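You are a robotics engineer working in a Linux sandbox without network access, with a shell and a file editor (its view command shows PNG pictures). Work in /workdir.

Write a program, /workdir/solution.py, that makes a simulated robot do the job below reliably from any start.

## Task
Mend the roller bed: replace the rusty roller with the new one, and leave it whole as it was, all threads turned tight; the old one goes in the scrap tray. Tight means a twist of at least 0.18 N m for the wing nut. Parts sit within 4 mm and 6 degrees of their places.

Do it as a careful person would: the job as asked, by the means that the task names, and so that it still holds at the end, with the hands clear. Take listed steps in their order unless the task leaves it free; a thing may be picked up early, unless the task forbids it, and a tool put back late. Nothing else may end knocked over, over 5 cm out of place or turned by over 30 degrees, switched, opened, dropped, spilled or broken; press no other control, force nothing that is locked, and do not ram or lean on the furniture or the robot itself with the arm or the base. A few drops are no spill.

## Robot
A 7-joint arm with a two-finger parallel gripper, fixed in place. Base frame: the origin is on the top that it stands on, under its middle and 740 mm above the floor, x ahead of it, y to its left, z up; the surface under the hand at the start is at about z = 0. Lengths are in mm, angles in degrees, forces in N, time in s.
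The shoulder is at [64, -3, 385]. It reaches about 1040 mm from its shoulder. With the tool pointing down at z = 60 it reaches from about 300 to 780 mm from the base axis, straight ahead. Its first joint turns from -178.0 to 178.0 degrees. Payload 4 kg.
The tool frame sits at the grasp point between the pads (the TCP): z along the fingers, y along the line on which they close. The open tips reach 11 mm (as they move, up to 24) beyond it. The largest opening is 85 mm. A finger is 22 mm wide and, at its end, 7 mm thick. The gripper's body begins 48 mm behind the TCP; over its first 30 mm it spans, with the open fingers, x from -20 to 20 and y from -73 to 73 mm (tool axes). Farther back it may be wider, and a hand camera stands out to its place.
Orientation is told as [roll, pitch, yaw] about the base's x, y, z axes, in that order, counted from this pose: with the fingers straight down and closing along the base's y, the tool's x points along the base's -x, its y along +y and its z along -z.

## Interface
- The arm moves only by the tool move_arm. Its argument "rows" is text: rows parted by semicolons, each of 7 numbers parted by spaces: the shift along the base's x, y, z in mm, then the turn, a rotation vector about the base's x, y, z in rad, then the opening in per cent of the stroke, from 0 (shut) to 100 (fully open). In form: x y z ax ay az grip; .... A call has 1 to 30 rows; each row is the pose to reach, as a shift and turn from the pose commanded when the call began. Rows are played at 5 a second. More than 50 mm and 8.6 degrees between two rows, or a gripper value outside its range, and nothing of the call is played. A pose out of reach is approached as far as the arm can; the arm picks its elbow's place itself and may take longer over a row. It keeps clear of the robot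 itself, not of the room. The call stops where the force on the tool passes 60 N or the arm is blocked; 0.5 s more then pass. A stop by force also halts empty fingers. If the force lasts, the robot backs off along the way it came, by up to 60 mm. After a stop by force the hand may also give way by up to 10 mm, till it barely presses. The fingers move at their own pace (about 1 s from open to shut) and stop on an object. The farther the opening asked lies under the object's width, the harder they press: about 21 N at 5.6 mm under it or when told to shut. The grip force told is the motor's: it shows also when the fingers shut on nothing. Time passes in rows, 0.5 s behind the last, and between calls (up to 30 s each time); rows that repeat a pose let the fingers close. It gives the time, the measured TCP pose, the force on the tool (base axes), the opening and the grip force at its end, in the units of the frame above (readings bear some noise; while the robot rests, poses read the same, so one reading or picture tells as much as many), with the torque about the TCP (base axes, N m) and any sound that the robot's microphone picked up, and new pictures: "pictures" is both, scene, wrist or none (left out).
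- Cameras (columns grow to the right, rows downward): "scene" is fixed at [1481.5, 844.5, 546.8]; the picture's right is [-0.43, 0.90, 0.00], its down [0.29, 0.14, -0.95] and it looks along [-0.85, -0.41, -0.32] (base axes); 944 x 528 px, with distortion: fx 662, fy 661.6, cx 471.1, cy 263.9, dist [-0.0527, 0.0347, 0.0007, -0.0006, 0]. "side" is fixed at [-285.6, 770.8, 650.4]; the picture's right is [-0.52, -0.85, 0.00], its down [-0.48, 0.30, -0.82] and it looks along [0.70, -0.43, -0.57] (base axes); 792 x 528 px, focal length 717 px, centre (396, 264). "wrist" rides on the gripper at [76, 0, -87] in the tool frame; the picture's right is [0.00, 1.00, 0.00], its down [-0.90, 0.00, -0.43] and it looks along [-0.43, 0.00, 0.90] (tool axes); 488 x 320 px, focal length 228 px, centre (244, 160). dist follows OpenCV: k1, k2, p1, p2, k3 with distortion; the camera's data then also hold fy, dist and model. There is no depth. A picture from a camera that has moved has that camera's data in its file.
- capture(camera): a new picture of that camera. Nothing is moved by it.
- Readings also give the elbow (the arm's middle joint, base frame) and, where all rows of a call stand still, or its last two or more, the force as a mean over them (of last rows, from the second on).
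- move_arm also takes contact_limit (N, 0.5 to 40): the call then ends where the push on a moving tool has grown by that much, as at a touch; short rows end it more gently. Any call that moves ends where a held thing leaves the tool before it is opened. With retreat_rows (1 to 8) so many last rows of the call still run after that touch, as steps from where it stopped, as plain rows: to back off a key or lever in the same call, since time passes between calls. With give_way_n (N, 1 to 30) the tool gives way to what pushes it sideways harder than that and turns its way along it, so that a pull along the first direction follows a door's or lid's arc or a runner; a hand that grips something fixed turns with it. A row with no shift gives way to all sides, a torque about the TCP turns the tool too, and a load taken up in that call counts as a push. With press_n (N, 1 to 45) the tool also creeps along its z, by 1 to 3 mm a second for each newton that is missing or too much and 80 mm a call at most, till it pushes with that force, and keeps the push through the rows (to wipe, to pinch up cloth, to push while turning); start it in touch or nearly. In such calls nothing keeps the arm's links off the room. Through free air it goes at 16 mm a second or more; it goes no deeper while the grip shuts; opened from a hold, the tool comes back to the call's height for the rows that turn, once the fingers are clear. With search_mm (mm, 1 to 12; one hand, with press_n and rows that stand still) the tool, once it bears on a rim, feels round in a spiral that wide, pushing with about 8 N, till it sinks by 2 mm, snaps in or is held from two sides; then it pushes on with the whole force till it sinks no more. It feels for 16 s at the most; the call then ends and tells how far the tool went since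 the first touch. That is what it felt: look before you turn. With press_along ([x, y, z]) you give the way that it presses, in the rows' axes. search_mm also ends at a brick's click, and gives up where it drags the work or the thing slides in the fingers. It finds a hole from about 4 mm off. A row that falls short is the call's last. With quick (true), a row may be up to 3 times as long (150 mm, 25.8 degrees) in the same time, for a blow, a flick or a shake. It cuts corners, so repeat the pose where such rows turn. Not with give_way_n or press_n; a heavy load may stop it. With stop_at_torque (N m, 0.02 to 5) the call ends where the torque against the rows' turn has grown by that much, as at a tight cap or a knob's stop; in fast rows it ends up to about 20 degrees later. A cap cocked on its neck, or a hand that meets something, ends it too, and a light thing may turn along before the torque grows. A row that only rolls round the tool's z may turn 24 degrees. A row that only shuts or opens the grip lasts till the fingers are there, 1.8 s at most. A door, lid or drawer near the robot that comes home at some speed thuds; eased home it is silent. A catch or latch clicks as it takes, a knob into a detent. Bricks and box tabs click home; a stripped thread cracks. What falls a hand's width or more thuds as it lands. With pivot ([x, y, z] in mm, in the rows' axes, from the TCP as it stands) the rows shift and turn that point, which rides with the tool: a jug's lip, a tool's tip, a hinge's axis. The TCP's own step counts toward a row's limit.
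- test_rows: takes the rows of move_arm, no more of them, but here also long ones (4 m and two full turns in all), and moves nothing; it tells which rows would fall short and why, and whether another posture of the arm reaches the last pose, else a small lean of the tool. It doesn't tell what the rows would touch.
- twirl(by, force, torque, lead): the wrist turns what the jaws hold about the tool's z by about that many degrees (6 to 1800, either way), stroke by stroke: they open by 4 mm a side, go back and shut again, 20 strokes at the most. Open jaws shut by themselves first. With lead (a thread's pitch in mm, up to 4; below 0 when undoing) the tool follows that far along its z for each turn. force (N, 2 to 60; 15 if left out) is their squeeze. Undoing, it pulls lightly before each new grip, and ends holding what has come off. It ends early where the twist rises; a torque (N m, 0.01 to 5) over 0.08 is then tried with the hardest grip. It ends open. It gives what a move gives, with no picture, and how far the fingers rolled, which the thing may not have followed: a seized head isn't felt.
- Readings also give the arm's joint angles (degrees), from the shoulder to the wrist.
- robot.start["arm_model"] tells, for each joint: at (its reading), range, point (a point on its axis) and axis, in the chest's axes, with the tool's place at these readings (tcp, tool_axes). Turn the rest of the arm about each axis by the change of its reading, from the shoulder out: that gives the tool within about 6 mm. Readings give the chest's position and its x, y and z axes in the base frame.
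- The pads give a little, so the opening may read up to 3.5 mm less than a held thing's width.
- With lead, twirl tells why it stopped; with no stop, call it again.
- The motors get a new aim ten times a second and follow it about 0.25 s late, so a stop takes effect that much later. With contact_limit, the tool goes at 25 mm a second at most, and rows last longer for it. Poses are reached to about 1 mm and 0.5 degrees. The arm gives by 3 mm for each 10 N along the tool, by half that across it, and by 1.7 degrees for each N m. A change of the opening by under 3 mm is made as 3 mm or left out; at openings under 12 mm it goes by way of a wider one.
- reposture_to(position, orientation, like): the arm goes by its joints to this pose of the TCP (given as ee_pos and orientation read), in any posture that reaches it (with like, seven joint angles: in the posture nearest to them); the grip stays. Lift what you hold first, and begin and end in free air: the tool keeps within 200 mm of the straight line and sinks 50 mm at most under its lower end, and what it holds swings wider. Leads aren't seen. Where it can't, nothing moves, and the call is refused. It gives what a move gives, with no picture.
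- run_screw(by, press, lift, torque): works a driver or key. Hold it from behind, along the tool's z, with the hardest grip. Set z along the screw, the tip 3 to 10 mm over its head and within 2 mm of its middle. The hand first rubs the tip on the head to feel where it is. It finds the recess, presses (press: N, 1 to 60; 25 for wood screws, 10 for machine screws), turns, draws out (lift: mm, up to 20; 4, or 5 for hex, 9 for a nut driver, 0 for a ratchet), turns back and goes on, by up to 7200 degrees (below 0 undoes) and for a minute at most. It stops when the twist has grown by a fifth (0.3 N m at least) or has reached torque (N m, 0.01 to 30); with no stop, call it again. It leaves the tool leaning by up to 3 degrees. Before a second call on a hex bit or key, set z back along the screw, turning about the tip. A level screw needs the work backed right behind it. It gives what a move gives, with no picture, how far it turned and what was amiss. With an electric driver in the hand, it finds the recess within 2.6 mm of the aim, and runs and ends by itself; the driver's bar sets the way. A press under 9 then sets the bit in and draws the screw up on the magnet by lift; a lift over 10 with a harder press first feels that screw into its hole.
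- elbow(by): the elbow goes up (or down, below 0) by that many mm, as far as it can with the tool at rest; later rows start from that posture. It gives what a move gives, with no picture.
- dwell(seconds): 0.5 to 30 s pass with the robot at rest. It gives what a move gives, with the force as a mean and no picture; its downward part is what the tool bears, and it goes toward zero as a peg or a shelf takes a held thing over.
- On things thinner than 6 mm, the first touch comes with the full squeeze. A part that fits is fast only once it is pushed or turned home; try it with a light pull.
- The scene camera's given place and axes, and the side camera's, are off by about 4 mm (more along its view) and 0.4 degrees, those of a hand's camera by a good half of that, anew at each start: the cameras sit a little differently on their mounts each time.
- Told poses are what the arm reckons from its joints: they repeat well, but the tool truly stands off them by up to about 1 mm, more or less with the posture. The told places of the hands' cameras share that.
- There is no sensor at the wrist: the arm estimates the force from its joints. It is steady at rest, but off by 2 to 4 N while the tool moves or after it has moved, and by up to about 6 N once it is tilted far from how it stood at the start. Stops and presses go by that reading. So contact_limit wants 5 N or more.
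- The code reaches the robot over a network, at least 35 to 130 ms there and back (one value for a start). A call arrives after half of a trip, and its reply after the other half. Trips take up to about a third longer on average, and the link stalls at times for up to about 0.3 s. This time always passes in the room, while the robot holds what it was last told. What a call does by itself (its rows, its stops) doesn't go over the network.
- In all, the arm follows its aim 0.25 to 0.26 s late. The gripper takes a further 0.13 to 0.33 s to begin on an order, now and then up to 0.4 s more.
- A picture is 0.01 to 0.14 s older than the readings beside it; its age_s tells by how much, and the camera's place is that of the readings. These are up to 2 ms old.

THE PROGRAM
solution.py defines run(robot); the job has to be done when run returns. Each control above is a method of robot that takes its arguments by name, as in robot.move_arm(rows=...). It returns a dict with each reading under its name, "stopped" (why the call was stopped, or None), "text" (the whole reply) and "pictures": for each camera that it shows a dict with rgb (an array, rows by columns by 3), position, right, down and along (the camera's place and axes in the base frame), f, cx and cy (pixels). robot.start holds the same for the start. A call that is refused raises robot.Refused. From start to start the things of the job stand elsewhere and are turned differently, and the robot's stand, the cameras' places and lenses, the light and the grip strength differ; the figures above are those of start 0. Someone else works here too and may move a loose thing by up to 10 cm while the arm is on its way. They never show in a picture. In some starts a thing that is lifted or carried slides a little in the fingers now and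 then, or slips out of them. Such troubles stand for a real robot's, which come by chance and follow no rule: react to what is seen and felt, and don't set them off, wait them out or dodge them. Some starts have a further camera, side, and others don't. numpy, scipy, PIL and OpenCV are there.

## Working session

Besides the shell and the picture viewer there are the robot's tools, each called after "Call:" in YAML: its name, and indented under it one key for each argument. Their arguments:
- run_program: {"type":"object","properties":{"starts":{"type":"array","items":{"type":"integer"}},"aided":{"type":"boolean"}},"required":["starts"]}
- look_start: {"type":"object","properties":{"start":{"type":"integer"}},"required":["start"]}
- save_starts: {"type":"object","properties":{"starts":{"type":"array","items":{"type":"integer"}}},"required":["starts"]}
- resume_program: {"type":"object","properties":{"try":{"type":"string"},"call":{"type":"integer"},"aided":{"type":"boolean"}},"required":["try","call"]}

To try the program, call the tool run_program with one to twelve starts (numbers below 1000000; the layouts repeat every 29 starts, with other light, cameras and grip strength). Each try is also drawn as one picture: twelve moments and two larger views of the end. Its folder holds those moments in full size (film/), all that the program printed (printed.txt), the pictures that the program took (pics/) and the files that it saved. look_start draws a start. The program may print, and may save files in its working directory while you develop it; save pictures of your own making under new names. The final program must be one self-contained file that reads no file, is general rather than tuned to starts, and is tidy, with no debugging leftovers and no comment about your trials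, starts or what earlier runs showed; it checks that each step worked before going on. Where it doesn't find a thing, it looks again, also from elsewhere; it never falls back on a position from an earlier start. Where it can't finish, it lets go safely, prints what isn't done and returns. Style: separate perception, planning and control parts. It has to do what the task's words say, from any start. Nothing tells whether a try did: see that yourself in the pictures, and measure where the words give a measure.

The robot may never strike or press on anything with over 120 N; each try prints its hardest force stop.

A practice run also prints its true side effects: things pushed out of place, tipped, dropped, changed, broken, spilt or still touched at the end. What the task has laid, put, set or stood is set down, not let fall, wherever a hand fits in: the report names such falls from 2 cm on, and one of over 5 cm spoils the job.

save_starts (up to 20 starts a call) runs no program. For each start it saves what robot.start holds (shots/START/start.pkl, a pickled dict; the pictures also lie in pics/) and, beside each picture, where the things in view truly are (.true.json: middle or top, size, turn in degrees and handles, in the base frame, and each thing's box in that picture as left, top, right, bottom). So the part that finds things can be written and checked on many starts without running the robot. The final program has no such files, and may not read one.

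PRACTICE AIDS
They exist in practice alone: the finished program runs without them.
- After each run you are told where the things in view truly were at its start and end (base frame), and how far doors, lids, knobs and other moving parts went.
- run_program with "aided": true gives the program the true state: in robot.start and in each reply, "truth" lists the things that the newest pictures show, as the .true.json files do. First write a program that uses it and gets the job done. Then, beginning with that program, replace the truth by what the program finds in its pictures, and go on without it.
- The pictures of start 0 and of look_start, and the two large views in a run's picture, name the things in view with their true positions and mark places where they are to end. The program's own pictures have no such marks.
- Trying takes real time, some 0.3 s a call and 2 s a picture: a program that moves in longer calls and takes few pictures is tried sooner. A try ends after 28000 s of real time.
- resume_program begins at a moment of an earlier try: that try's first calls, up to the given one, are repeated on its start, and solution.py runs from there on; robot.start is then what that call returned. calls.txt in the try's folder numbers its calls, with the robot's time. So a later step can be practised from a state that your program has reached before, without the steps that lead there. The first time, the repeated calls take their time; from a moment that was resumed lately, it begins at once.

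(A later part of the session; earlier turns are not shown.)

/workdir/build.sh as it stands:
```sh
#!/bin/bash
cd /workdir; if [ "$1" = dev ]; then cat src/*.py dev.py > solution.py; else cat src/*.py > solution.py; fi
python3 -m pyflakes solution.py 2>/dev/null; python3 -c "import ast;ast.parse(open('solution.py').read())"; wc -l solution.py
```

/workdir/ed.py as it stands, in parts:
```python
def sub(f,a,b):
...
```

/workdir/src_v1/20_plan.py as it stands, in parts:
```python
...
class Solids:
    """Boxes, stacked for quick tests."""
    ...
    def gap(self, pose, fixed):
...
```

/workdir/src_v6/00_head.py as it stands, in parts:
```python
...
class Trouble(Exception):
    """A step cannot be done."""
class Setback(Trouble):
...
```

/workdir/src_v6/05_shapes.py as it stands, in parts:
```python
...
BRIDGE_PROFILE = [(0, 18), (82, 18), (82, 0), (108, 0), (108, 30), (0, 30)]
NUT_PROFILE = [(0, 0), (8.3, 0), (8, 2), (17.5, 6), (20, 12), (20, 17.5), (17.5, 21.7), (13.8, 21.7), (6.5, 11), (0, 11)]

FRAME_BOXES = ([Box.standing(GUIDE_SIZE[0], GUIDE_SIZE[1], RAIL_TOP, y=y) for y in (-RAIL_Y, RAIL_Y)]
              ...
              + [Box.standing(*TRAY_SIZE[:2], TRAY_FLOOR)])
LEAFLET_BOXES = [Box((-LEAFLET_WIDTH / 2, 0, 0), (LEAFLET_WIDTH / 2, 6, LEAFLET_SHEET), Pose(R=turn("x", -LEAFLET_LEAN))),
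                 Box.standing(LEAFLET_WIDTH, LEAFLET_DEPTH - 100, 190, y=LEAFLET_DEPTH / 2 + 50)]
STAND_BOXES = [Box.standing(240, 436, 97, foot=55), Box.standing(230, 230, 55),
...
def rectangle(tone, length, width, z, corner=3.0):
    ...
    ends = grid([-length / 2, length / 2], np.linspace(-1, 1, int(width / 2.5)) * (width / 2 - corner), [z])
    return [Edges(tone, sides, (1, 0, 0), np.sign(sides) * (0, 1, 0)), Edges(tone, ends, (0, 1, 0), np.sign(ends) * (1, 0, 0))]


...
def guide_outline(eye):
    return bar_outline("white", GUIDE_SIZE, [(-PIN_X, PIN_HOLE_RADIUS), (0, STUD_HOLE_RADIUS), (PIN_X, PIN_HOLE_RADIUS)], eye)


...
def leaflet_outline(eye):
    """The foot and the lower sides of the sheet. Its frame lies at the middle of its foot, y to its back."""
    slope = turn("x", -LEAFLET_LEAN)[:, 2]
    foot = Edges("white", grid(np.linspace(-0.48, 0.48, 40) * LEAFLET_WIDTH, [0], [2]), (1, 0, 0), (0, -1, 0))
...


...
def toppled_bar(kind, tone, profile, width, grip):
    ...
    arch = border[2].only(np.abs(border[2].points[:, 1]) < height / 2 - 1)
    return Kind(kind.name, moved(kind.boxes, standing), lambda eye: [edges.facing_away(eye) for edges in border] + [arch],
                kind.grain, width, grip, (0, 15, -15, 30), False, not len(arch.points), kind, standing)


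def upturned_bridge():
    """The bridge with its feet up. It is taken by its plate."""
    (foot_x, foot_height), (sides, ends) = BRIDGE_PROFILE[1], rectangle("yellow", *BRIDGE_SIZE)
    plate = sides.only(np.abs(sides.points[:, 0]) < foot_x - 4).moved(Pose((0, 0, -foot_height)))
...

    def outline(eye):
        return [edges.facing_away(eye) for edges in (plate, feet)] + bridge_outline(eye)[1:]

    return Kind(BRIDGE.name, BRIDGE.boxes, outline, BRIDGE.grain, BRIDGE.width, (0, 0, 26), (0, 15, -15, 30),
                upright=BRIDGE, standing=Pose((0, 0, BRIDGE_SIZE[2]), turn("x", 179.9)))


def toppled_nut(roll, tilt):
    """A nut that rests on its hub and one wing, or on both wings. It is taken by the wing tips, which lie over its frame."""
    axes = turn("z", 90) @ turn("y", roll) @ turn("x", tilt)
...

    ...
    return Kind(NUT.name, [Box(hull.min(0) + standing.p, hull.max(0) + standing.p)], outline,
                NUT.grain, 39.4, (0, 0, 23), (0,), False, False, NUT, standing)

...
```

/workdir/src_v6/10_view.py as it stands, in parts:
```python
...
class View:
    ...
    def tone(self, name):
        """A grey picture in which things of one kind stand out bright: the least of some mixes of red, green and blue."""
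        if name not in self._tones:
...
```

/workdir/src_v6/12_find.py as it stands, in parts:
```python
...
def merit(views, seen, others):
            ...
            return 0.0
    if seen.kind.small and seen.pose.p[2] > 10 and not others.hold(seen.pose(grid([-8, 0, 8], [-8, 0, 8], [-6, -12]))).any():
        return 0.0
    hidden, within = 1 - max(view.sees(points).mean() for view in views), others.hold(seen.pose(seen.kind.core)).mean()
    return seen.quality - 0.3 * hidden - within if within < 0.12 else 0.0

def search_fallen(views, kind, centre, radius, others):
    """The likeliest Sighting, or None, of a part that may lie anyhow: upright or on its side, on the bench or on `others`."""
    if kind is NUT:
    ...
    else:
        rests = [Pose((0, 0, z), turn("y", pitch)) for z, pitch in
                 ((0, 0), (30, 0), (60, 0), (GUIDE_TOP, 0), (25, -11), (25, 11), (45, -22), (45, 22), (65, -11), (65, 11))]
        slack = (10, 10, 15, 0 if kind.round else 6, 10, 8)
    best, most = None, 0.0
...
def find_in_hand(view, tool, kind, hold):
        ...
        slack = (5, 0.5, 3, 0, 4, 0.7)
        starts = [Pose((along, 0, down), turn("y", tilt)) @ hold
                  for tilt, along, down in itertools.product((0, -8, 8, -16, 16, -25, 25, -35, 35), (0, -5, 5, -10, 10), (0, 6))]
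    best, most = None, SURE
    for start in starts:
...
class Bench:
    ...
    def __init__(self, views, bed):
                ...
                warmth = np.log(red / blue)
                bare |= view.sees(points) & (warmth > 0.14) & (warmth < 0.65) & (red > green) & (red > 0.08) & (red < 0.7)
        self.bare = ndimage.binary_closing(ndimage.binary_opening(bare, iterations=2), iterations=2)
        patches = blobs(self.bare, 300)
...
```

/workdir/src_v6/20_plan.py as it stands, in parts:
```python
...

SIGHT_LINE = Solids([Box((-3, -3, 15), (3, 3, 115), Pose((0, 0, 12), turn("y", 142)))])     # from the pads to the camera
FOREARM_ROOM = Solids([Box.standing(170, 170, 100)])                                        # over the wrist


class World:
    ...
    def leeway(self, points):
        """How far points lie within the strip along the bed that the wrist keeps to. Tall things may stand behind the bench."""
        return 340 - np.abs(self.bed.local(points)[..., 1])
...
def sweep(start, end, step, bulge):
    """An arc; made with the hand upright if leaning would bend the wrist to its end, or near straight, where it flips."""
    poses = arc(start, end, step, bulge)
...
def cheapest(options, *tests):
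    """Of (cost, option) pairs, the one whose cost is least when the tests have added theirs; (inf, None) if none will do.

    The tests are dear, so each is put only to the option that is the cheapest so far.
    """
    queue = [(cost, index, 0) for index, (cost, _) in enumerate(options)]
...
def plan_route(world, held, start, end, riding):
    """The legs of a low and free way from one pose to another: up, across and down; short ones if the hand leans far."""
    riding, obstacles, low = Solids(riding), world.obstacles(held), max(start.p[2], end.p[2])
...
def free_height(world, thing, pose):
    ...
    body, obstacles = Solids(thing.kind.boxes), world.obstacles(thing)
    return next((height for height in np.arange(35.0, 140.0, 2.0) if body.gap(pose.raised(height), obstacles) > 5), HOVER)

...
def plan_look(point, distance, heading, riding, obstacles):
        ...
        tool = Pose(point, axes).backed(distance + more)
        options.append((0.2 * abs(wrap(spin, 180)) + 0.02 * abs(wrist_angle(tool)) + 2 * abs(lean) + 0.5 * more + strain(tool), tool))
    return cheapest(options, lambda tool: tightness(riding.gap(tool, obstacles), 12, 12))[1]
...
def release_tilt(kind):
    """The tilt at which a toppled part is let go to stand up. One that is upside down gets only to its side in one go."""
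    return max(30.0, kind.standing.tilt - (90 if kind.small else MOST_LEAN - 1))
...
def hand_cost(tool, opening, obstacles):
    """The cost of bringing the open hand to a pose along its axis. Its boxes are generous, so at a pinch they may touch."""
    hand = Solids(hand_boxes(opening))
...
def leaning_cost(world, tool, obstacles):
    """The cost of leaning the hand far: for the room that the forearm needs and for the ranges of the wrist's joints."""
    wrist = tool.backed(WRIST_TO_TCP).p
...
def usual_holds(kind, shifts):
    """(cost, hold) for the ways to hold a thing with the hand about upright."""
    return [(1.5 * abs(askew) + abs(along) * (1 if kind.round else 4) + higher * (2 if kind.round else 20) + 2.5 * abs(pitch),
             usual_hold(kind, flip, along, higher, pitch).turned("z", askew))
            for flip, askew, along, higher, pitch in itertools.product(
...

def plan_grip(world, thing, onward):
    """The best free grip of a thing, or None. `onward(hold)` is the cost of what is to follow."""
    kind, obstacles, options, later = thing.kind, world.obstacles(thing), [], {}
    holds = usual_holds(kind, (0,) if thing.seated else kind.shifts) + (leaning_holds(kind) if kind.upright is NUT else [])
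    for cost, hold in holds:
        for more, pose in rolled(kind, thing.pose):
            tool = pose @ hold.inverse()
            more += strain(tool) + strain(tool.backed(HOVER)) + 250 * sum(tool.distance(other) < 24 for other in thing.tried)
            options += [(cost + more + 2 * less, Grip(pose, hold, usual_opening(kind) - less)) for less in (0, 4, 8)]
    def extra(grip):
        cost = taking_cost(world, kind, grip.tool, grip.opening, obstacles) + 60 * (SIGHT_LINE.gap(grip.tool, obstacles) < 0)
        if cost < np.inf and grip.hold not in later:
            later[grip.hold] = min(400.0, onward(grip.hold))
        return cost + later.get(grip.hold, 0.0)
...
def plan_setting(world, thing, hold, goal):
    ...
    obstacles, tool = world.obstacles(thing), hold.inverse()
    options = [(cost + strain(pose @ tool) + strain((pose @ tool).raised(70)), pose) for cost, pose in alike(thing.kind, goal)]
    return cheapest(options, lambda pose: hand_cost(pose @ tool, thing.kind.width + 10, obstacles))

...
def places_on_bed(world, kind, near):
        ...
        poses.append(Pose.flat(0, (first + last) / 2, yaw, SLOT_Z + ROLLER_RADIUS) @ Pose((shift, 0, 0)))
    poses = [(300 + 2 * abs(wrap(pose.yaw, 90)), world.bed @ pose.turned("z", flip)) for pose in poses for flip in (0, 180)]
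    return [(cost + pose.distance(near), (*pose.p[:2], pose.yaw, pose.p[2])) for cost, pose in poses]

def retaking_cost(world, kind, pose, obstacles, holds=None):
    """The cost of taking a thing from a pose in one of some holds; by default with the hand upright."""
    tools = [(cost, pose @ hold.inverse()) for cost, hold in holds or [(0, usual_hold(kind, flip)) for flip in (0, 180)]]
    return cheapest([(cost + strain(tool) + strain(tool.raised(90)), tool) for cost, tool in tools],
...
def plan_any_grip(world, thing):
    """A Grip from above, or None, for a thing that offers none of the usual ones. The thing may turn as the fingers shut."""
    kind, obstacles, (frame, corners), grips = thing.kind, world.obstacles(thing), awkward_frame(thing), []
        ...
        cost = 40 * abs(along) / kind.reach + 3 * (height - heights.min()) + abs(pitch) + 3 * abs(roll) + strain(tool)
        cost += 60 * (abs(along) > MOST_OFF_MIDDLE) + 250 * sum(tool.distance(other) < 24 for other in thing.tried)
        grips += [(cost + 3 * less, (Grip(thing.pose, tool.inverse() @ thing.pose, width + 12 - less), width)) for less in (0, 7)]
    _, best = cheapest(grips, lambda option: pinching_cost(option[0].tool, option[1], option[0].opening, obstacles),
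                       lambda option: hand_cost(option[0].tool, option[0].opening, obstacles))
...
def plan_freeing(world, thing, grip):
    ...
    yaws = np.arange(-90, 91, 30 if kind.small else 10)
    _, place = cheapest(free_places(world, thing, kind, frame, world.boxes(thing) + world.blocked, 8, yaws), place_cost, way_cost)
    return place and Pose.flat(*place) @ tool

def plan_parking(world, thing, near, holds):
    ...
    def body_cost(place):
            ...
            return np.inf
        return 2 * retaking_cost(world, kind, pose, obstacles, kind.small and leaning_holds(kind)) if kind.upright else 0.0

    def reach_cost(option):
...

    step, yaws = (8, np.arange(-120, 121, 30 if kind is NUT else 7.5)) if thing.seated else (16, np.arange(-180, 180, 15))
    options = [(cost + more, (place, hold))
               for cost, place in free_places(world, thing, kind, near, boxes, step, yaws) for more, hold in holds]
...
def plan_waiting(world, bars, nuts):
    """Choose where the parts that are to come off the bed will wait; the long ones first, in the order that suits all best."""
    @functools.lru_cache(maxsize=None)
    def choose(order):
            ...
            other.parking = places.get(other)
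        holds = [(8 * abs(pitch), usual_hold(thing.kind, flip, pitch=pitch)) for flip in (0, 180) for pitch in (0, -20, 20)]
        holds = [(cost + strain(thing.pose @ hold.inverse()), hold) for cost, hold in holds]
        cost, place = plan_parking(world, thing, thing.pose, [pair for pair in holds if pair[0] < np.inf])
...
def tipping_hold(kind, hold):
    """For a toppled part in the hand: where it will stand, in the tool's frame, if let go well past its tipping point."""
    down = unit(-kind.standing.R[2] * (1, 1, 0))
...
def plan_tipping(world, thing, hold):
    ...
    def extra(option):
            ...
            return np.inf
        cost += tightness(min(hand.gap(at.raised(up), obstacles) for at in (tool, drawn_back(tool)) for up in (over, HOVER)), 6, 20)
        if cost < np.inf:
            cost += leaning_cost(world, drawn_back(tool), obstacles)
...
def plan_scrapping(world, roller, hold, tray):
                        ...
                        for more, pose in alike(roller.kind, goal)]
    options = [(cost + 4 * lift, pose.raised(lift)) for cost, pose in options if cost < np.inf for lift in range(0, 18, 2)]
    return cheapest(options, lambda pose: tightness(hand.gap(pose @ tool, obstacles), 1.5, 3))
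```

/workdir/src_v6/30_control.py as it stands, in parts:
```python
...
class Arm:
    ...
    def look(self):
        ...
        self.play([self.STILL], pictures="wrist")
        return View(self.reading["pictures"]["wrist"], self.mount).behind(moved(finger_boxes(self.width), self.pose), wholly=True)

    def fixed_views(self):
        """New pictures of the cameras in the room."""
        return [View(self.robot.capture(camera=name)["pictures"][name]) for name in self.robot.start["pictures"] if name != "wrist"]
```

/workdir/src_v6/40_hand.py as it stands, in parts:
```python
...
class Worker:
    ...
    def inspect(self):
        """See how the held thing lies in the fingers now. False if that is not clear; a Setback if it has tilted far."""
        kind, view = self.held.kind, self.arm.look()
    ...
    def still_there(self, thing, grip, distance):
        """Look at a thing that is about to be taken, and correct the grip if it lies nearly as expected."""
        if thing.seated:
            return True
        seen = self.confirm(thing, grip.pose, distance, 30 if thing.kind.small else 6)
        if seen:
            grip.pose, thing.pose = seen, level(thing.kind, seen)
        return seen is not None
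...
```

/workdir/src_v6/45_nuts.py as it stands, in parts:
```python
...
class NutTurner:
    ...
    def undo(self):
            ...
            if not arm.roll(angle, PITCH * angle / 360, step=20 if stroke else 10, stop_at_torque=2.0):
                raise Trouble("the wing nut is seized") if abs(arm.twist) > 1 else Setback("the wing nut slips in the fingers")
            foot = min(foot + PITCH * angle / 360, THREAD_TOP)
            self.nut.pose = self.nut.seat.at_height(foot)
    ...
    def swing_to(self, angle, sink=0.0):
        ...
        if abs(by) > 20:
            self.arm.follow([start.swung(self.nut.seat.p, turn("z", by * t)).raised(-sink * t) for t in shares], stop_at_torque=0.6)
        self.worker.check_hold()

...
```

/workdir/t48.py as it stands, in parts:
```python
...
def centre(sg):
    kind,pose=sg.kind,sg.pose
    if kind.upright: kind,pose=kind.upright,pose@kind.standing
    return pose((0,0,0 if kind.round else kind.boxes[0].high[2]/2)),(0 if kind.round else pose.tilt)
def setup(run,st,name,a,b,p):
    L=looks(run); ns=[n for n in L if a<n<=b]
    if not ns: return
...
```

```bash
cd /workdir && cat > e2.py <<'E'
from ed import sub
f='05_shapes.py'
sub(f,'''NUT_PROFILE = [(0, 0), (8.3, 0), (8, 2), (17.5, 6), (20, 12), (20, 17.5), (17.5, 21.7), (13.8, 21.7), (6.5, 11), (0, 11)]''',
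'''NUT_PROFILE = [(0, 0), (8.3, 0), (8, 2), (17.5, 6), (20, 12), (20, 17.5), (17.5, 21.7), (13.8, 21.7),
               (6.5, 11), (0, 11)]''')
sub(f,'''LEAFLET_BOXES = [Box((-LEAFLET_WIDTH / 2, 0, 0), (LEAFLET_WIDTH / 2, 6, LEAFLET_SHEET), Pose(R=turn("x", -LEAFLET_LEAN))),
''','''LEAFLET_SLOPE = Pose(R=turn("x", -LEAFLET_LEAN))
LEAFLET_BOXES = [Box((-LEAFLET_WIDTH / 2, 0, 0), (LEAFLET_WIDTH / 2, 6, LEAFLET_SHEET), LEAFLET_SLOPE),
''')
sub(f,'''    slope = turn("x", -LEAFLET_LEAN)[:, 2]''','''    slope = LEAFLET_SLOPE.R[:, 2]''')
sub(f,'''    return [Edges(tone, sides, (1, 0, 0), np.sign(sides) * (0, 1, 0)), Edges(tone, ends, (0, 1, 0), np.sign(ends) * (1, 0, 0))]''',
'''    return [Edges(tone, sides, (1, 0, 0), np.sign(sides) * (0, 1, 0)),
            Edges(tone, ends, (0, 1, 0), np.sign(ends) * (1, 0, 0))]''')
sub(f,'''    return bar_outline("white", GUIDE_SIZE, [(-PIN_X, PIN_HOLE_RADIUS), (0, STUD_HOLE_RADIUS), (PIN_X, PIN_HOLE_RADIUS)], eye)''',
'''    holes = [(-PIN_X, PIN_HOLE_RADIUS), (0, STUD_HOLE_RADIUS), (PIN_X, PIN_HOLE_RADIUS)]
    return bar_outline("white", GUIDE_SIZE, holes, eye)''')
sub(f,'''    return Kind(kind.name, moved(kind.boxes, standing), lambda eye: [edges.facing_away(eye) for edges in border] + [arch],
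                kind.grain, width, grip, (0, 15, -15, 30), False, not len(arch.points), kind, standing)''',
'''
    def outline(eye):
        return [edges.facing_away(eye) for edges in border] + [arch]

    return Kind(kind.name, moved(kind.boxes, standing), outline, kind.grain, width, grip, (0, 15, -15, 30),
                symmetric=not len(arch.points), upright=kind, standing=standing)''')
sub(f,'''    (foot_x, foot_height), (sides, ends) = BRIDGE_PROFILE[1], rectangle("yellow", *BRIDGE_SIZE)''',
'''    (foot_x, foot_height), sides = BRIDGE_PROFILE[1], rectangle("yellow", *BRIDGE_SIZE)[0]''')
sub(f,'''    """A nut that rests on its hub and one wing, or on both wings. It is taken by the wing tips, which lie over its frame."""''',
'''    """A nut that rests on its hub and one wing, or on both wings. It is taken by the wing tips, over its frame."""''')
sub(f,'''                NUT.grain, 39.4, (0, 0, 23), (0,), False, False, NUT, standing)''',
'''                NUT.grain, 39.4, (0, 0, 23), symmetric=False, upright=NUT, standing=standing)''')
f='10_view.py'
sub(f,'''"""A grey picture in which things of one kind stand out bright: the least of some mixes of red, green and blue."""''',
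'''"""A grey picture in which things of one kind stand out bright: the least of some mixes of its colours."""''')
f='12_find.py'
sub(f,'''    if seen.kind.small and seen.pose.p[2] > 10 and not others.hold(seen.pose(grid([-8, 0, 8], [-8, 0, 8], [-6, -12]))).any():
        return 0.0
    hidden, within = 1 - max(view.sees(points).mean() for view in views), others.hold(seen.pose(seen.kind.core)).mean()
''','''    beneath = seen.pose(grid([-8, 0, 8], [-8, 0, 8], [-6, -12]))
    if seen.kind.small and seen.pose.p[2] > 10 and not others.hold(beneath).any():
        return 0.0
    hidden = 1 - max(view.sees(points).mean() for view in views)
    within = others.hold(seen.pose(seen.kind.core)).mean()
''')
sub(f,'''"""The likeliest Sighting, or None, of a part that may lie anyhow: upright or on its side, on the bench or on `others`."""''',
'''"""The likeliest Sighting, or None, of a part that may stand or lie anyhow, on the bench or on `others`."""''')
sub(f,'''        rests = [Pose((0, 0, z), turn("y", pitch)) for z, pitch in
                 ((0, 0), (30, 0), (60, 0), (GUIDE_TOP, 0), (25, -11), (25, 11), (45, -22), (45, 22), (65, -11), (65, 11))]
''','''        rests = [Pose((0, 0, z)) for z in (0, 30, 60, GUIDE_TOP)]
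        rests += [Pose((0, 0, z), turn("y", way * pitch))
                  for z, pitch in ((25, 11), (45, 22), (65, 11)) for way in (-1, 1)]
''')
sub(f,'''        starts = [Pose((along, 0, down), turn("y", tilt)) @ hold
                  for tilt, along, down in itertools.product((0, -8, 8, -16, 16, -25, 25, -35, 35), (0, -5, 5, -10, 10), (0, 6))]
''','''        slides = itertools.product((0, -8, 8, -16, 16, -25, 25, -35, 35), (0, -5, 5, -10, 10), (0, 6))
        starts = [Pose((along, 0, down), turn("y", tilt)) @ hold for tilt, along, down in slides]
''')
sub(f,'''                bare |= view.sees(points) & (warmth > 0.14) & (warmth < 0.65) & (red > green) & (red > 0.08) & (red < 0.7)
''','''                brown = (warmth > 0.14) & (warmth < 0.65) & (red > green) & (red > 0.08) & (red < 0.7)
                bare |= view.sees(points) & brown
''')
f='20_plan.py'
sub(f,'''SIGHT_LINE = Solids([Box((-3, -3, 15), (3, 3, 115), Pose((0, 0, 12), turn("y", 142)))])     # from the pads to the camera
FOREARM_ROOM = Solids([Box.standing(170, 170, 100)])                                        # over the wrist
''','''SIGHT_LINE = Solids([Box((-3, -3, 15), (3, 3, 115), Pose((0, 0, 12), turn("y", 142)))])     # from pads to camera
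FOREARM_ROOM = Solids([Box.standing(170, 170, 100)])                                        # over the wrist
''')
sub(f,'''"""How far points lie within the strip along the bed that the wrist keeps to. Tall things may stand behind the bench."""''',
'''"""How far points lie within the strip along the bed that the wrist keeps to, off what is behind the bench."""''')
sub(f,'''"""An arc; made with the hand upright if leaning would bend the wrist to its end, or near straight, where it flips."""''',
'''"""An arc; with the hand upright if leaning would bend the wrist to its end, or near straight, where it flips."""''')
sub(f,'''    """Of (cost, option) pairs, the one whose cost is least when the tests have added theirs; (inf, None) if none will do.

    The tests are dear, so each is put only to the option that is the cheapest so far.
''','''    """Of (cost, option) pairs, the one whose cost is least when the tests have added theirs, or else (inf, None).

    The tests are dear, so each is put only to the option that is the cheapest so far.
''')
sub(f,'''"""The legs of a low and free way from one pose to another: up, across and down; short ones if the hand leans far."""''',
'''"""The legs of a low and free way between two poses: up, across and down; short ones if the hand leans far."""''')
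sub(f,'''    return next((height for height in np.arange(35.0, 140.0, 2.0) if body.gap(pose.raised(height), obstacles) > 5), HOVER)''',
'''    heights = np.arange(35.0, 140.0, 2.0)
    return next((height for height in heights if body.gap(pose.raised(height), obstacles) > 5), HOVER)''')
sub(f,'''        options.append((0.2 * abs(wrap(spin, 180)) + 0.02 * abs(wrist_angle(tool)) + 2 * abs(lean) + 0.5 * more + strain(tool), tool))''',
'''        cost = 0.2 * abs(wrap(spin, 180)) + 0.02 * abs(wrist_angle(tool)) + 2 * abs(lean) + 0.5 * more
        options.append((cost + strain(tool), tool))''')
sub(f,'''"""The tilt at which a toppled part is let go to stand up. One that is upside down gets only to its side in one go."""''',
'''"""The tilt at which a toppled part is let go to stand up. One that is upside down first gets to its side."""''')
sub(f,'''"""The cost of bringing the open hand to a pose along its axis. Its boxes are generous, so at a pinch they may touch."""''',
'''"""The cost of bringing the open hand to a pose along its axis. Its boxes are generous, so they may just touch."""''')
sub(f,'''"""The cost of leaning the hand far: for the room that the forearm needs and for the ranges of the wrist's joints."""''',
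'''"""The cost of leaning the hand far: for the room that the forearm needs and the ranges of the wrist's joints."""''')
sub(f,'''    return [(1.5 * abs(askew) + abs(along) * (1 if kind.round else 4) + higher * (2 if kind.round else 20) + 2.5 * abs(pitch),
''','''    along_cost, height_cost = (1, 2) if kind.round else (4, 20)
    return [(1.5 * abs(askew) + along_cost * abs(along) + height_cost * higher + 2.5 * abs(pitch),
''')
sub(f,'''def plan_grip(world, thing, onward):''','''def repeating_cost(thing, tool):
    """The cost of a tool pose near those in which the fingers have failed to take a thing."""
    return 250 * sum(tool.distance(other) < 24 for other in thing.tried)


def plan_grip(world, thing, onward):''')
sub(f,'''    holds = usual_holds(kind, (0,) if thing.seated else kind.shifts) + (leaning_holds(kind) if kind.upright is NUT else [])
''','''    holds = usual_holds(kind, (0,) if thing.seated else kind.shifts)
    holds += leaning_holds(kind) if kind.upright is NUT else []
''')
sub(f,'''            more += strain(tool) + strain(tool.backed(HOVER)) + 250 * sum(tool.distance(other) < 24 for other in thing.tried)''',
'''            more += strain(tool) + strain(tool.backed(HOVER)) + repeating_cost(thing, tool)''')
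sub(f,'''        cost = taking_cost(world, kind, grip.tool, grip.opening, obstacles) + 60 * (SIGHT_LINE.gap(grip.tool, obstacles) < 0)
''','''        cost = taking_cost(world, kind, grip.tool, grip.opening, obstacles)
        cost += 60 * (SIGHT_LINE.gap(grip.tool, obstacles) < 0)
''')
sub(f,'''    options = [(cost + strain(pose @ tool) + strain((pose @ tool).raised(70)), pose) for cost, pose in alike(thing.kind, goal)]''',
'''    options = [(cost + strain(pose @ tool) + strain((pose @ tool).raised(70)), pose)
               for cost, pose in alike(thing.kind, goal)]''')
sub(f,'''    poses = [(300 + 2 * abs(wrap(pose.yaw, 90)), world.bed @ pose.turned("z", flip)) for pose in poses for flip in (0, 180)]''',
'''    poses = [(300 + 2 * abs(wrap(pose.yaw, 90)), world.bed @ pose.turned("z", flip))
             for pose in poses for flip in (0, 180)]''')
sub(f,'''    tools = [(cost, pose @ hold.inverse()) for cost, hold in holds or [(0, usual_hold(kind, flip)) for flip in (0, 180)]]''',
'''    holds = holds or [(0, usual_hold(kind, flip)) for flip in (0, 180)]
    tools = [(cost, pose @ hold.inverse()) for cost, hold in holds]''')
sub(f,'''"""A Grip from above, or None, for a thing that offers none of the usual ones. The thing may turn as the fingers shut."""''',
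'''"""A Grip from above, or None, for a thing that offers none of the usual ones. It may turn as the fingers shut."""''')
sub(f,'''        cost += 60 * (abs(along) > MOST_OFF_MIDDLE) + 250 * sum(tool.distance(other) < 24 for other in thing.tried)
        grips += [(cost + 3 * less, (Grip(thing.pose, tool.inverse() @ thing.pose, width + 12 - less), width)) for less in (0, 7)]
''','''        cost += 60 * (abs(along) > MOST_OFF_MIDDLE) + repeating_cost(thing, tool)
        grips += [(cost + 3 * less, (Grip(thing.pose, tool.inverse() @ thing.pose, width + 12 - less), width))
                  for less in (0, 7)]
''')
sub(f,'''    _, place = cheapest(free_places(world, thing, kind, frame, world.boxes(thing) + world.blocked, 8, yaws), place_cost, way_cost)
''','''    places = free_places(world, thing, kind, frame, world.boxes(thing) + world.blocked, 8, yaws)
    _, place = cheapest(places, place_cost, way_cost)
''')
sub(f,'''        return 2 * retaking_cost(world, kind, pose, obstacles, kind.small and leaning_holds(kind)) if kind.upright else 0.0
''','''        if kind.upright:
            return 2 * retaking_cost(world, kind, pose, obstacles, kind.small and leaning_holds(kind))
        return 0.0
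''')
sub(f,'''    step, yaws = (8, np.arange(-120, 121, 30 if kind is NUT else 7.5)) if thing.seated else (16, np.arange(-180, 180, 15))
''','''    if thing.seated:
        step, yaws = 8, np.arange(-120, 121, 30 if kind is NUT else 7.5)
    else:
        step, yaws = 16, np.arange(-180, 180, 15)
''')
sub(f,'''"""Choose where the parts that are to come off the bed will wait; the long ones first, in the order that suits all best."""''',
'''"""Choose where the parts that come off the bed will wait; the long ones first, in the order that suits best."""''')
sub(f,'''        holds = [(8 * abs(pitch), usual_hold(thing.kind, flip, pitch=pitch)) for flip in (0, 180) for pitch in (0, -20, 20)]''',
'''        holds = [(8 * abs(pitch), usual_hold(thing.kind, flip, pitch=pitch))
                 for flip in (0, 180) for pitch in (0, -20, 20)]''')
sub(f,'''"""For a toppled part in the hand: where it will stand, in the tool's frame, if let go well past its tipping point."""''',
'''"""Where a held, toppled part will stand, in the tool's frame, if it is let go well past its tipping point."""''')
sub(f,'''        cost += tightness(min(hand.gap(at.raised(up), obstacles) for at in (tool, drawn_back(tool)) for up in (over, HOVER)), 6, 20)
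''','''        gaps = [hand.gap(at.raised(up), obstacles) for at in (tool, drawn_back(tool)) for up in (over, HOVER)]
        cost += tightness(min(gaps), 6, 20)
''')
sub(f,'''    options = [(cost + 4 * lift, pose.raised(lift)) for cost, pose in options if cost < np.inf for lift in range(0, 18, 2)]''',
'''    options = [(cost + 4 * lift, pose.raised(lift))
               for cost, pose in options if cost < np.inf for lift in range(0, 18, 2)]''')
f='30_control.py'
sub(f,'''        return View(self.reading["pictures"]["wrist"], self.mount).behind(moved(finger_boxes(self.width), self.pose), wholly=True)''',
'''        fingers = moved(finger_boxes(self.width), self.pose)
        return View(self.reading["pictures"]["wrist"], self.mount).behind(fingers, wholly=True)''')
sub(f,'''        return [View(self.robot.capture(camera=name)["pictures"][name]) for name in self.robot.start["pictures"] if name != "wrist"]''',
'''        names = [name for name in self.robot.start["pictures"] if name != "wrist"]
        return [View(self.robot.capture(camera=name)["pictures"][name]) for name in names]''')
sub('40_hand.py','''"""See how the held thing lies in the fingers now. False if that is not clear; a Setback if it has tilted far."""''',
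'''"""See how the held thing lies in the fingers. False if that is not clear; a Setback if it has tilted far."""''')
f='45_nuts.py'
sub(f,'''                raise Trouble("the wing nut is seized") if abs(arm.twist) > 1 else Setback("the wing nut slips in the fingers")
''','''                if abs(arm.twist) > 1:
                    raise Trouble("the wing nut is seized")
                raise Setback("the wing nut slips in the fingers")
''')
sub(f,'''            self.arm.follow([start.swung(self.nut.seat.p, turn("z", by * t)).raised(-sink * t) for t in shares], stop_at_torque=0.6)
''','''            poses = [start.swung(self.nut.seat.p, turn("z", by * t)).raised(-sink * t) for t in shares]
            self.arm.follow(poses, stop_at_torque=0.6)
''')
E
PYTHONPATH=. python3 e2.py && ./build.sh && python3 unused.py; awk 'length>120 {print FILENAME":"FNR": "$0}' src/*.py; cat dev_drop.py drop.sh
```

```text
2390 solution.py
arg nut_outline eye
arg upturned_nut_outline eye
arg rest_outline eye
arg leaflet_outline eye
lines 2391 >120: 0 >130: 0 max 120

# ---- induced drops (development) ----
_R = np.random.default_rng(); _D = dict(left=None, who=None, count={})
_follow = Arm.follow
def _follow2(self, poses, **k):
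    w = _S['job'].worker; poses = list(poses)
    if w.held is None or 'stop_at_torque' in k:
        if w.held is None: _D['who'] = None
        return _follow(self, poses, **k)
    if _D['who'] is not w.held:
        _D['who'] = w.held; n = _D['count'].get(w.held, 0)
        _D['left'] = _R.uniform(20, 300) if self.aim.p[2] < 200 and _R.random() < CHANCE and n < MOST and w.held.kind.name in WHICH else 1e9
    at = self.aim
    for i, p in enumerate(poses):
        d = at.distance(p)
        if d > _D['left']:
            _follow(self, poses[:i] + [at.toward(p, _D['left'] / d)], **k)
            _D['count'][w.held] = _D['count'].get(w.held, 0) + 1; _D['left'] = 1e9
            self.opening = self.width + 14
            rest = poses[i:i + 3]; rest = rest if rest[-1].p[2] >= self.aim.p[2] - 1 else [self.aim]
            _follow(self, rest); self.play([self.STILL] * 2); self.set_opening(0)
            return False
        _D['left'] -= d; at = p
    return _follow(self, poses, **k)
Arm.follow = _follow2
#!/bin/bash
# usage: drop.sh chance most which
./build.sh dev >/dev/null; echo "CHANCE, MOST, WHICH = $1, $2, '$3'" >> solution.py; cat dev_drop.py >> solution.py
```

```bash
cd /workdir && ./drop.sh 0.22 2 "wing nut side guide bridge new roller rusty roller" && tail -3 solution.py | head -2
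```

```text
        _D['left'] -= d; at = p
    return _follow(self, poses, **k)
```

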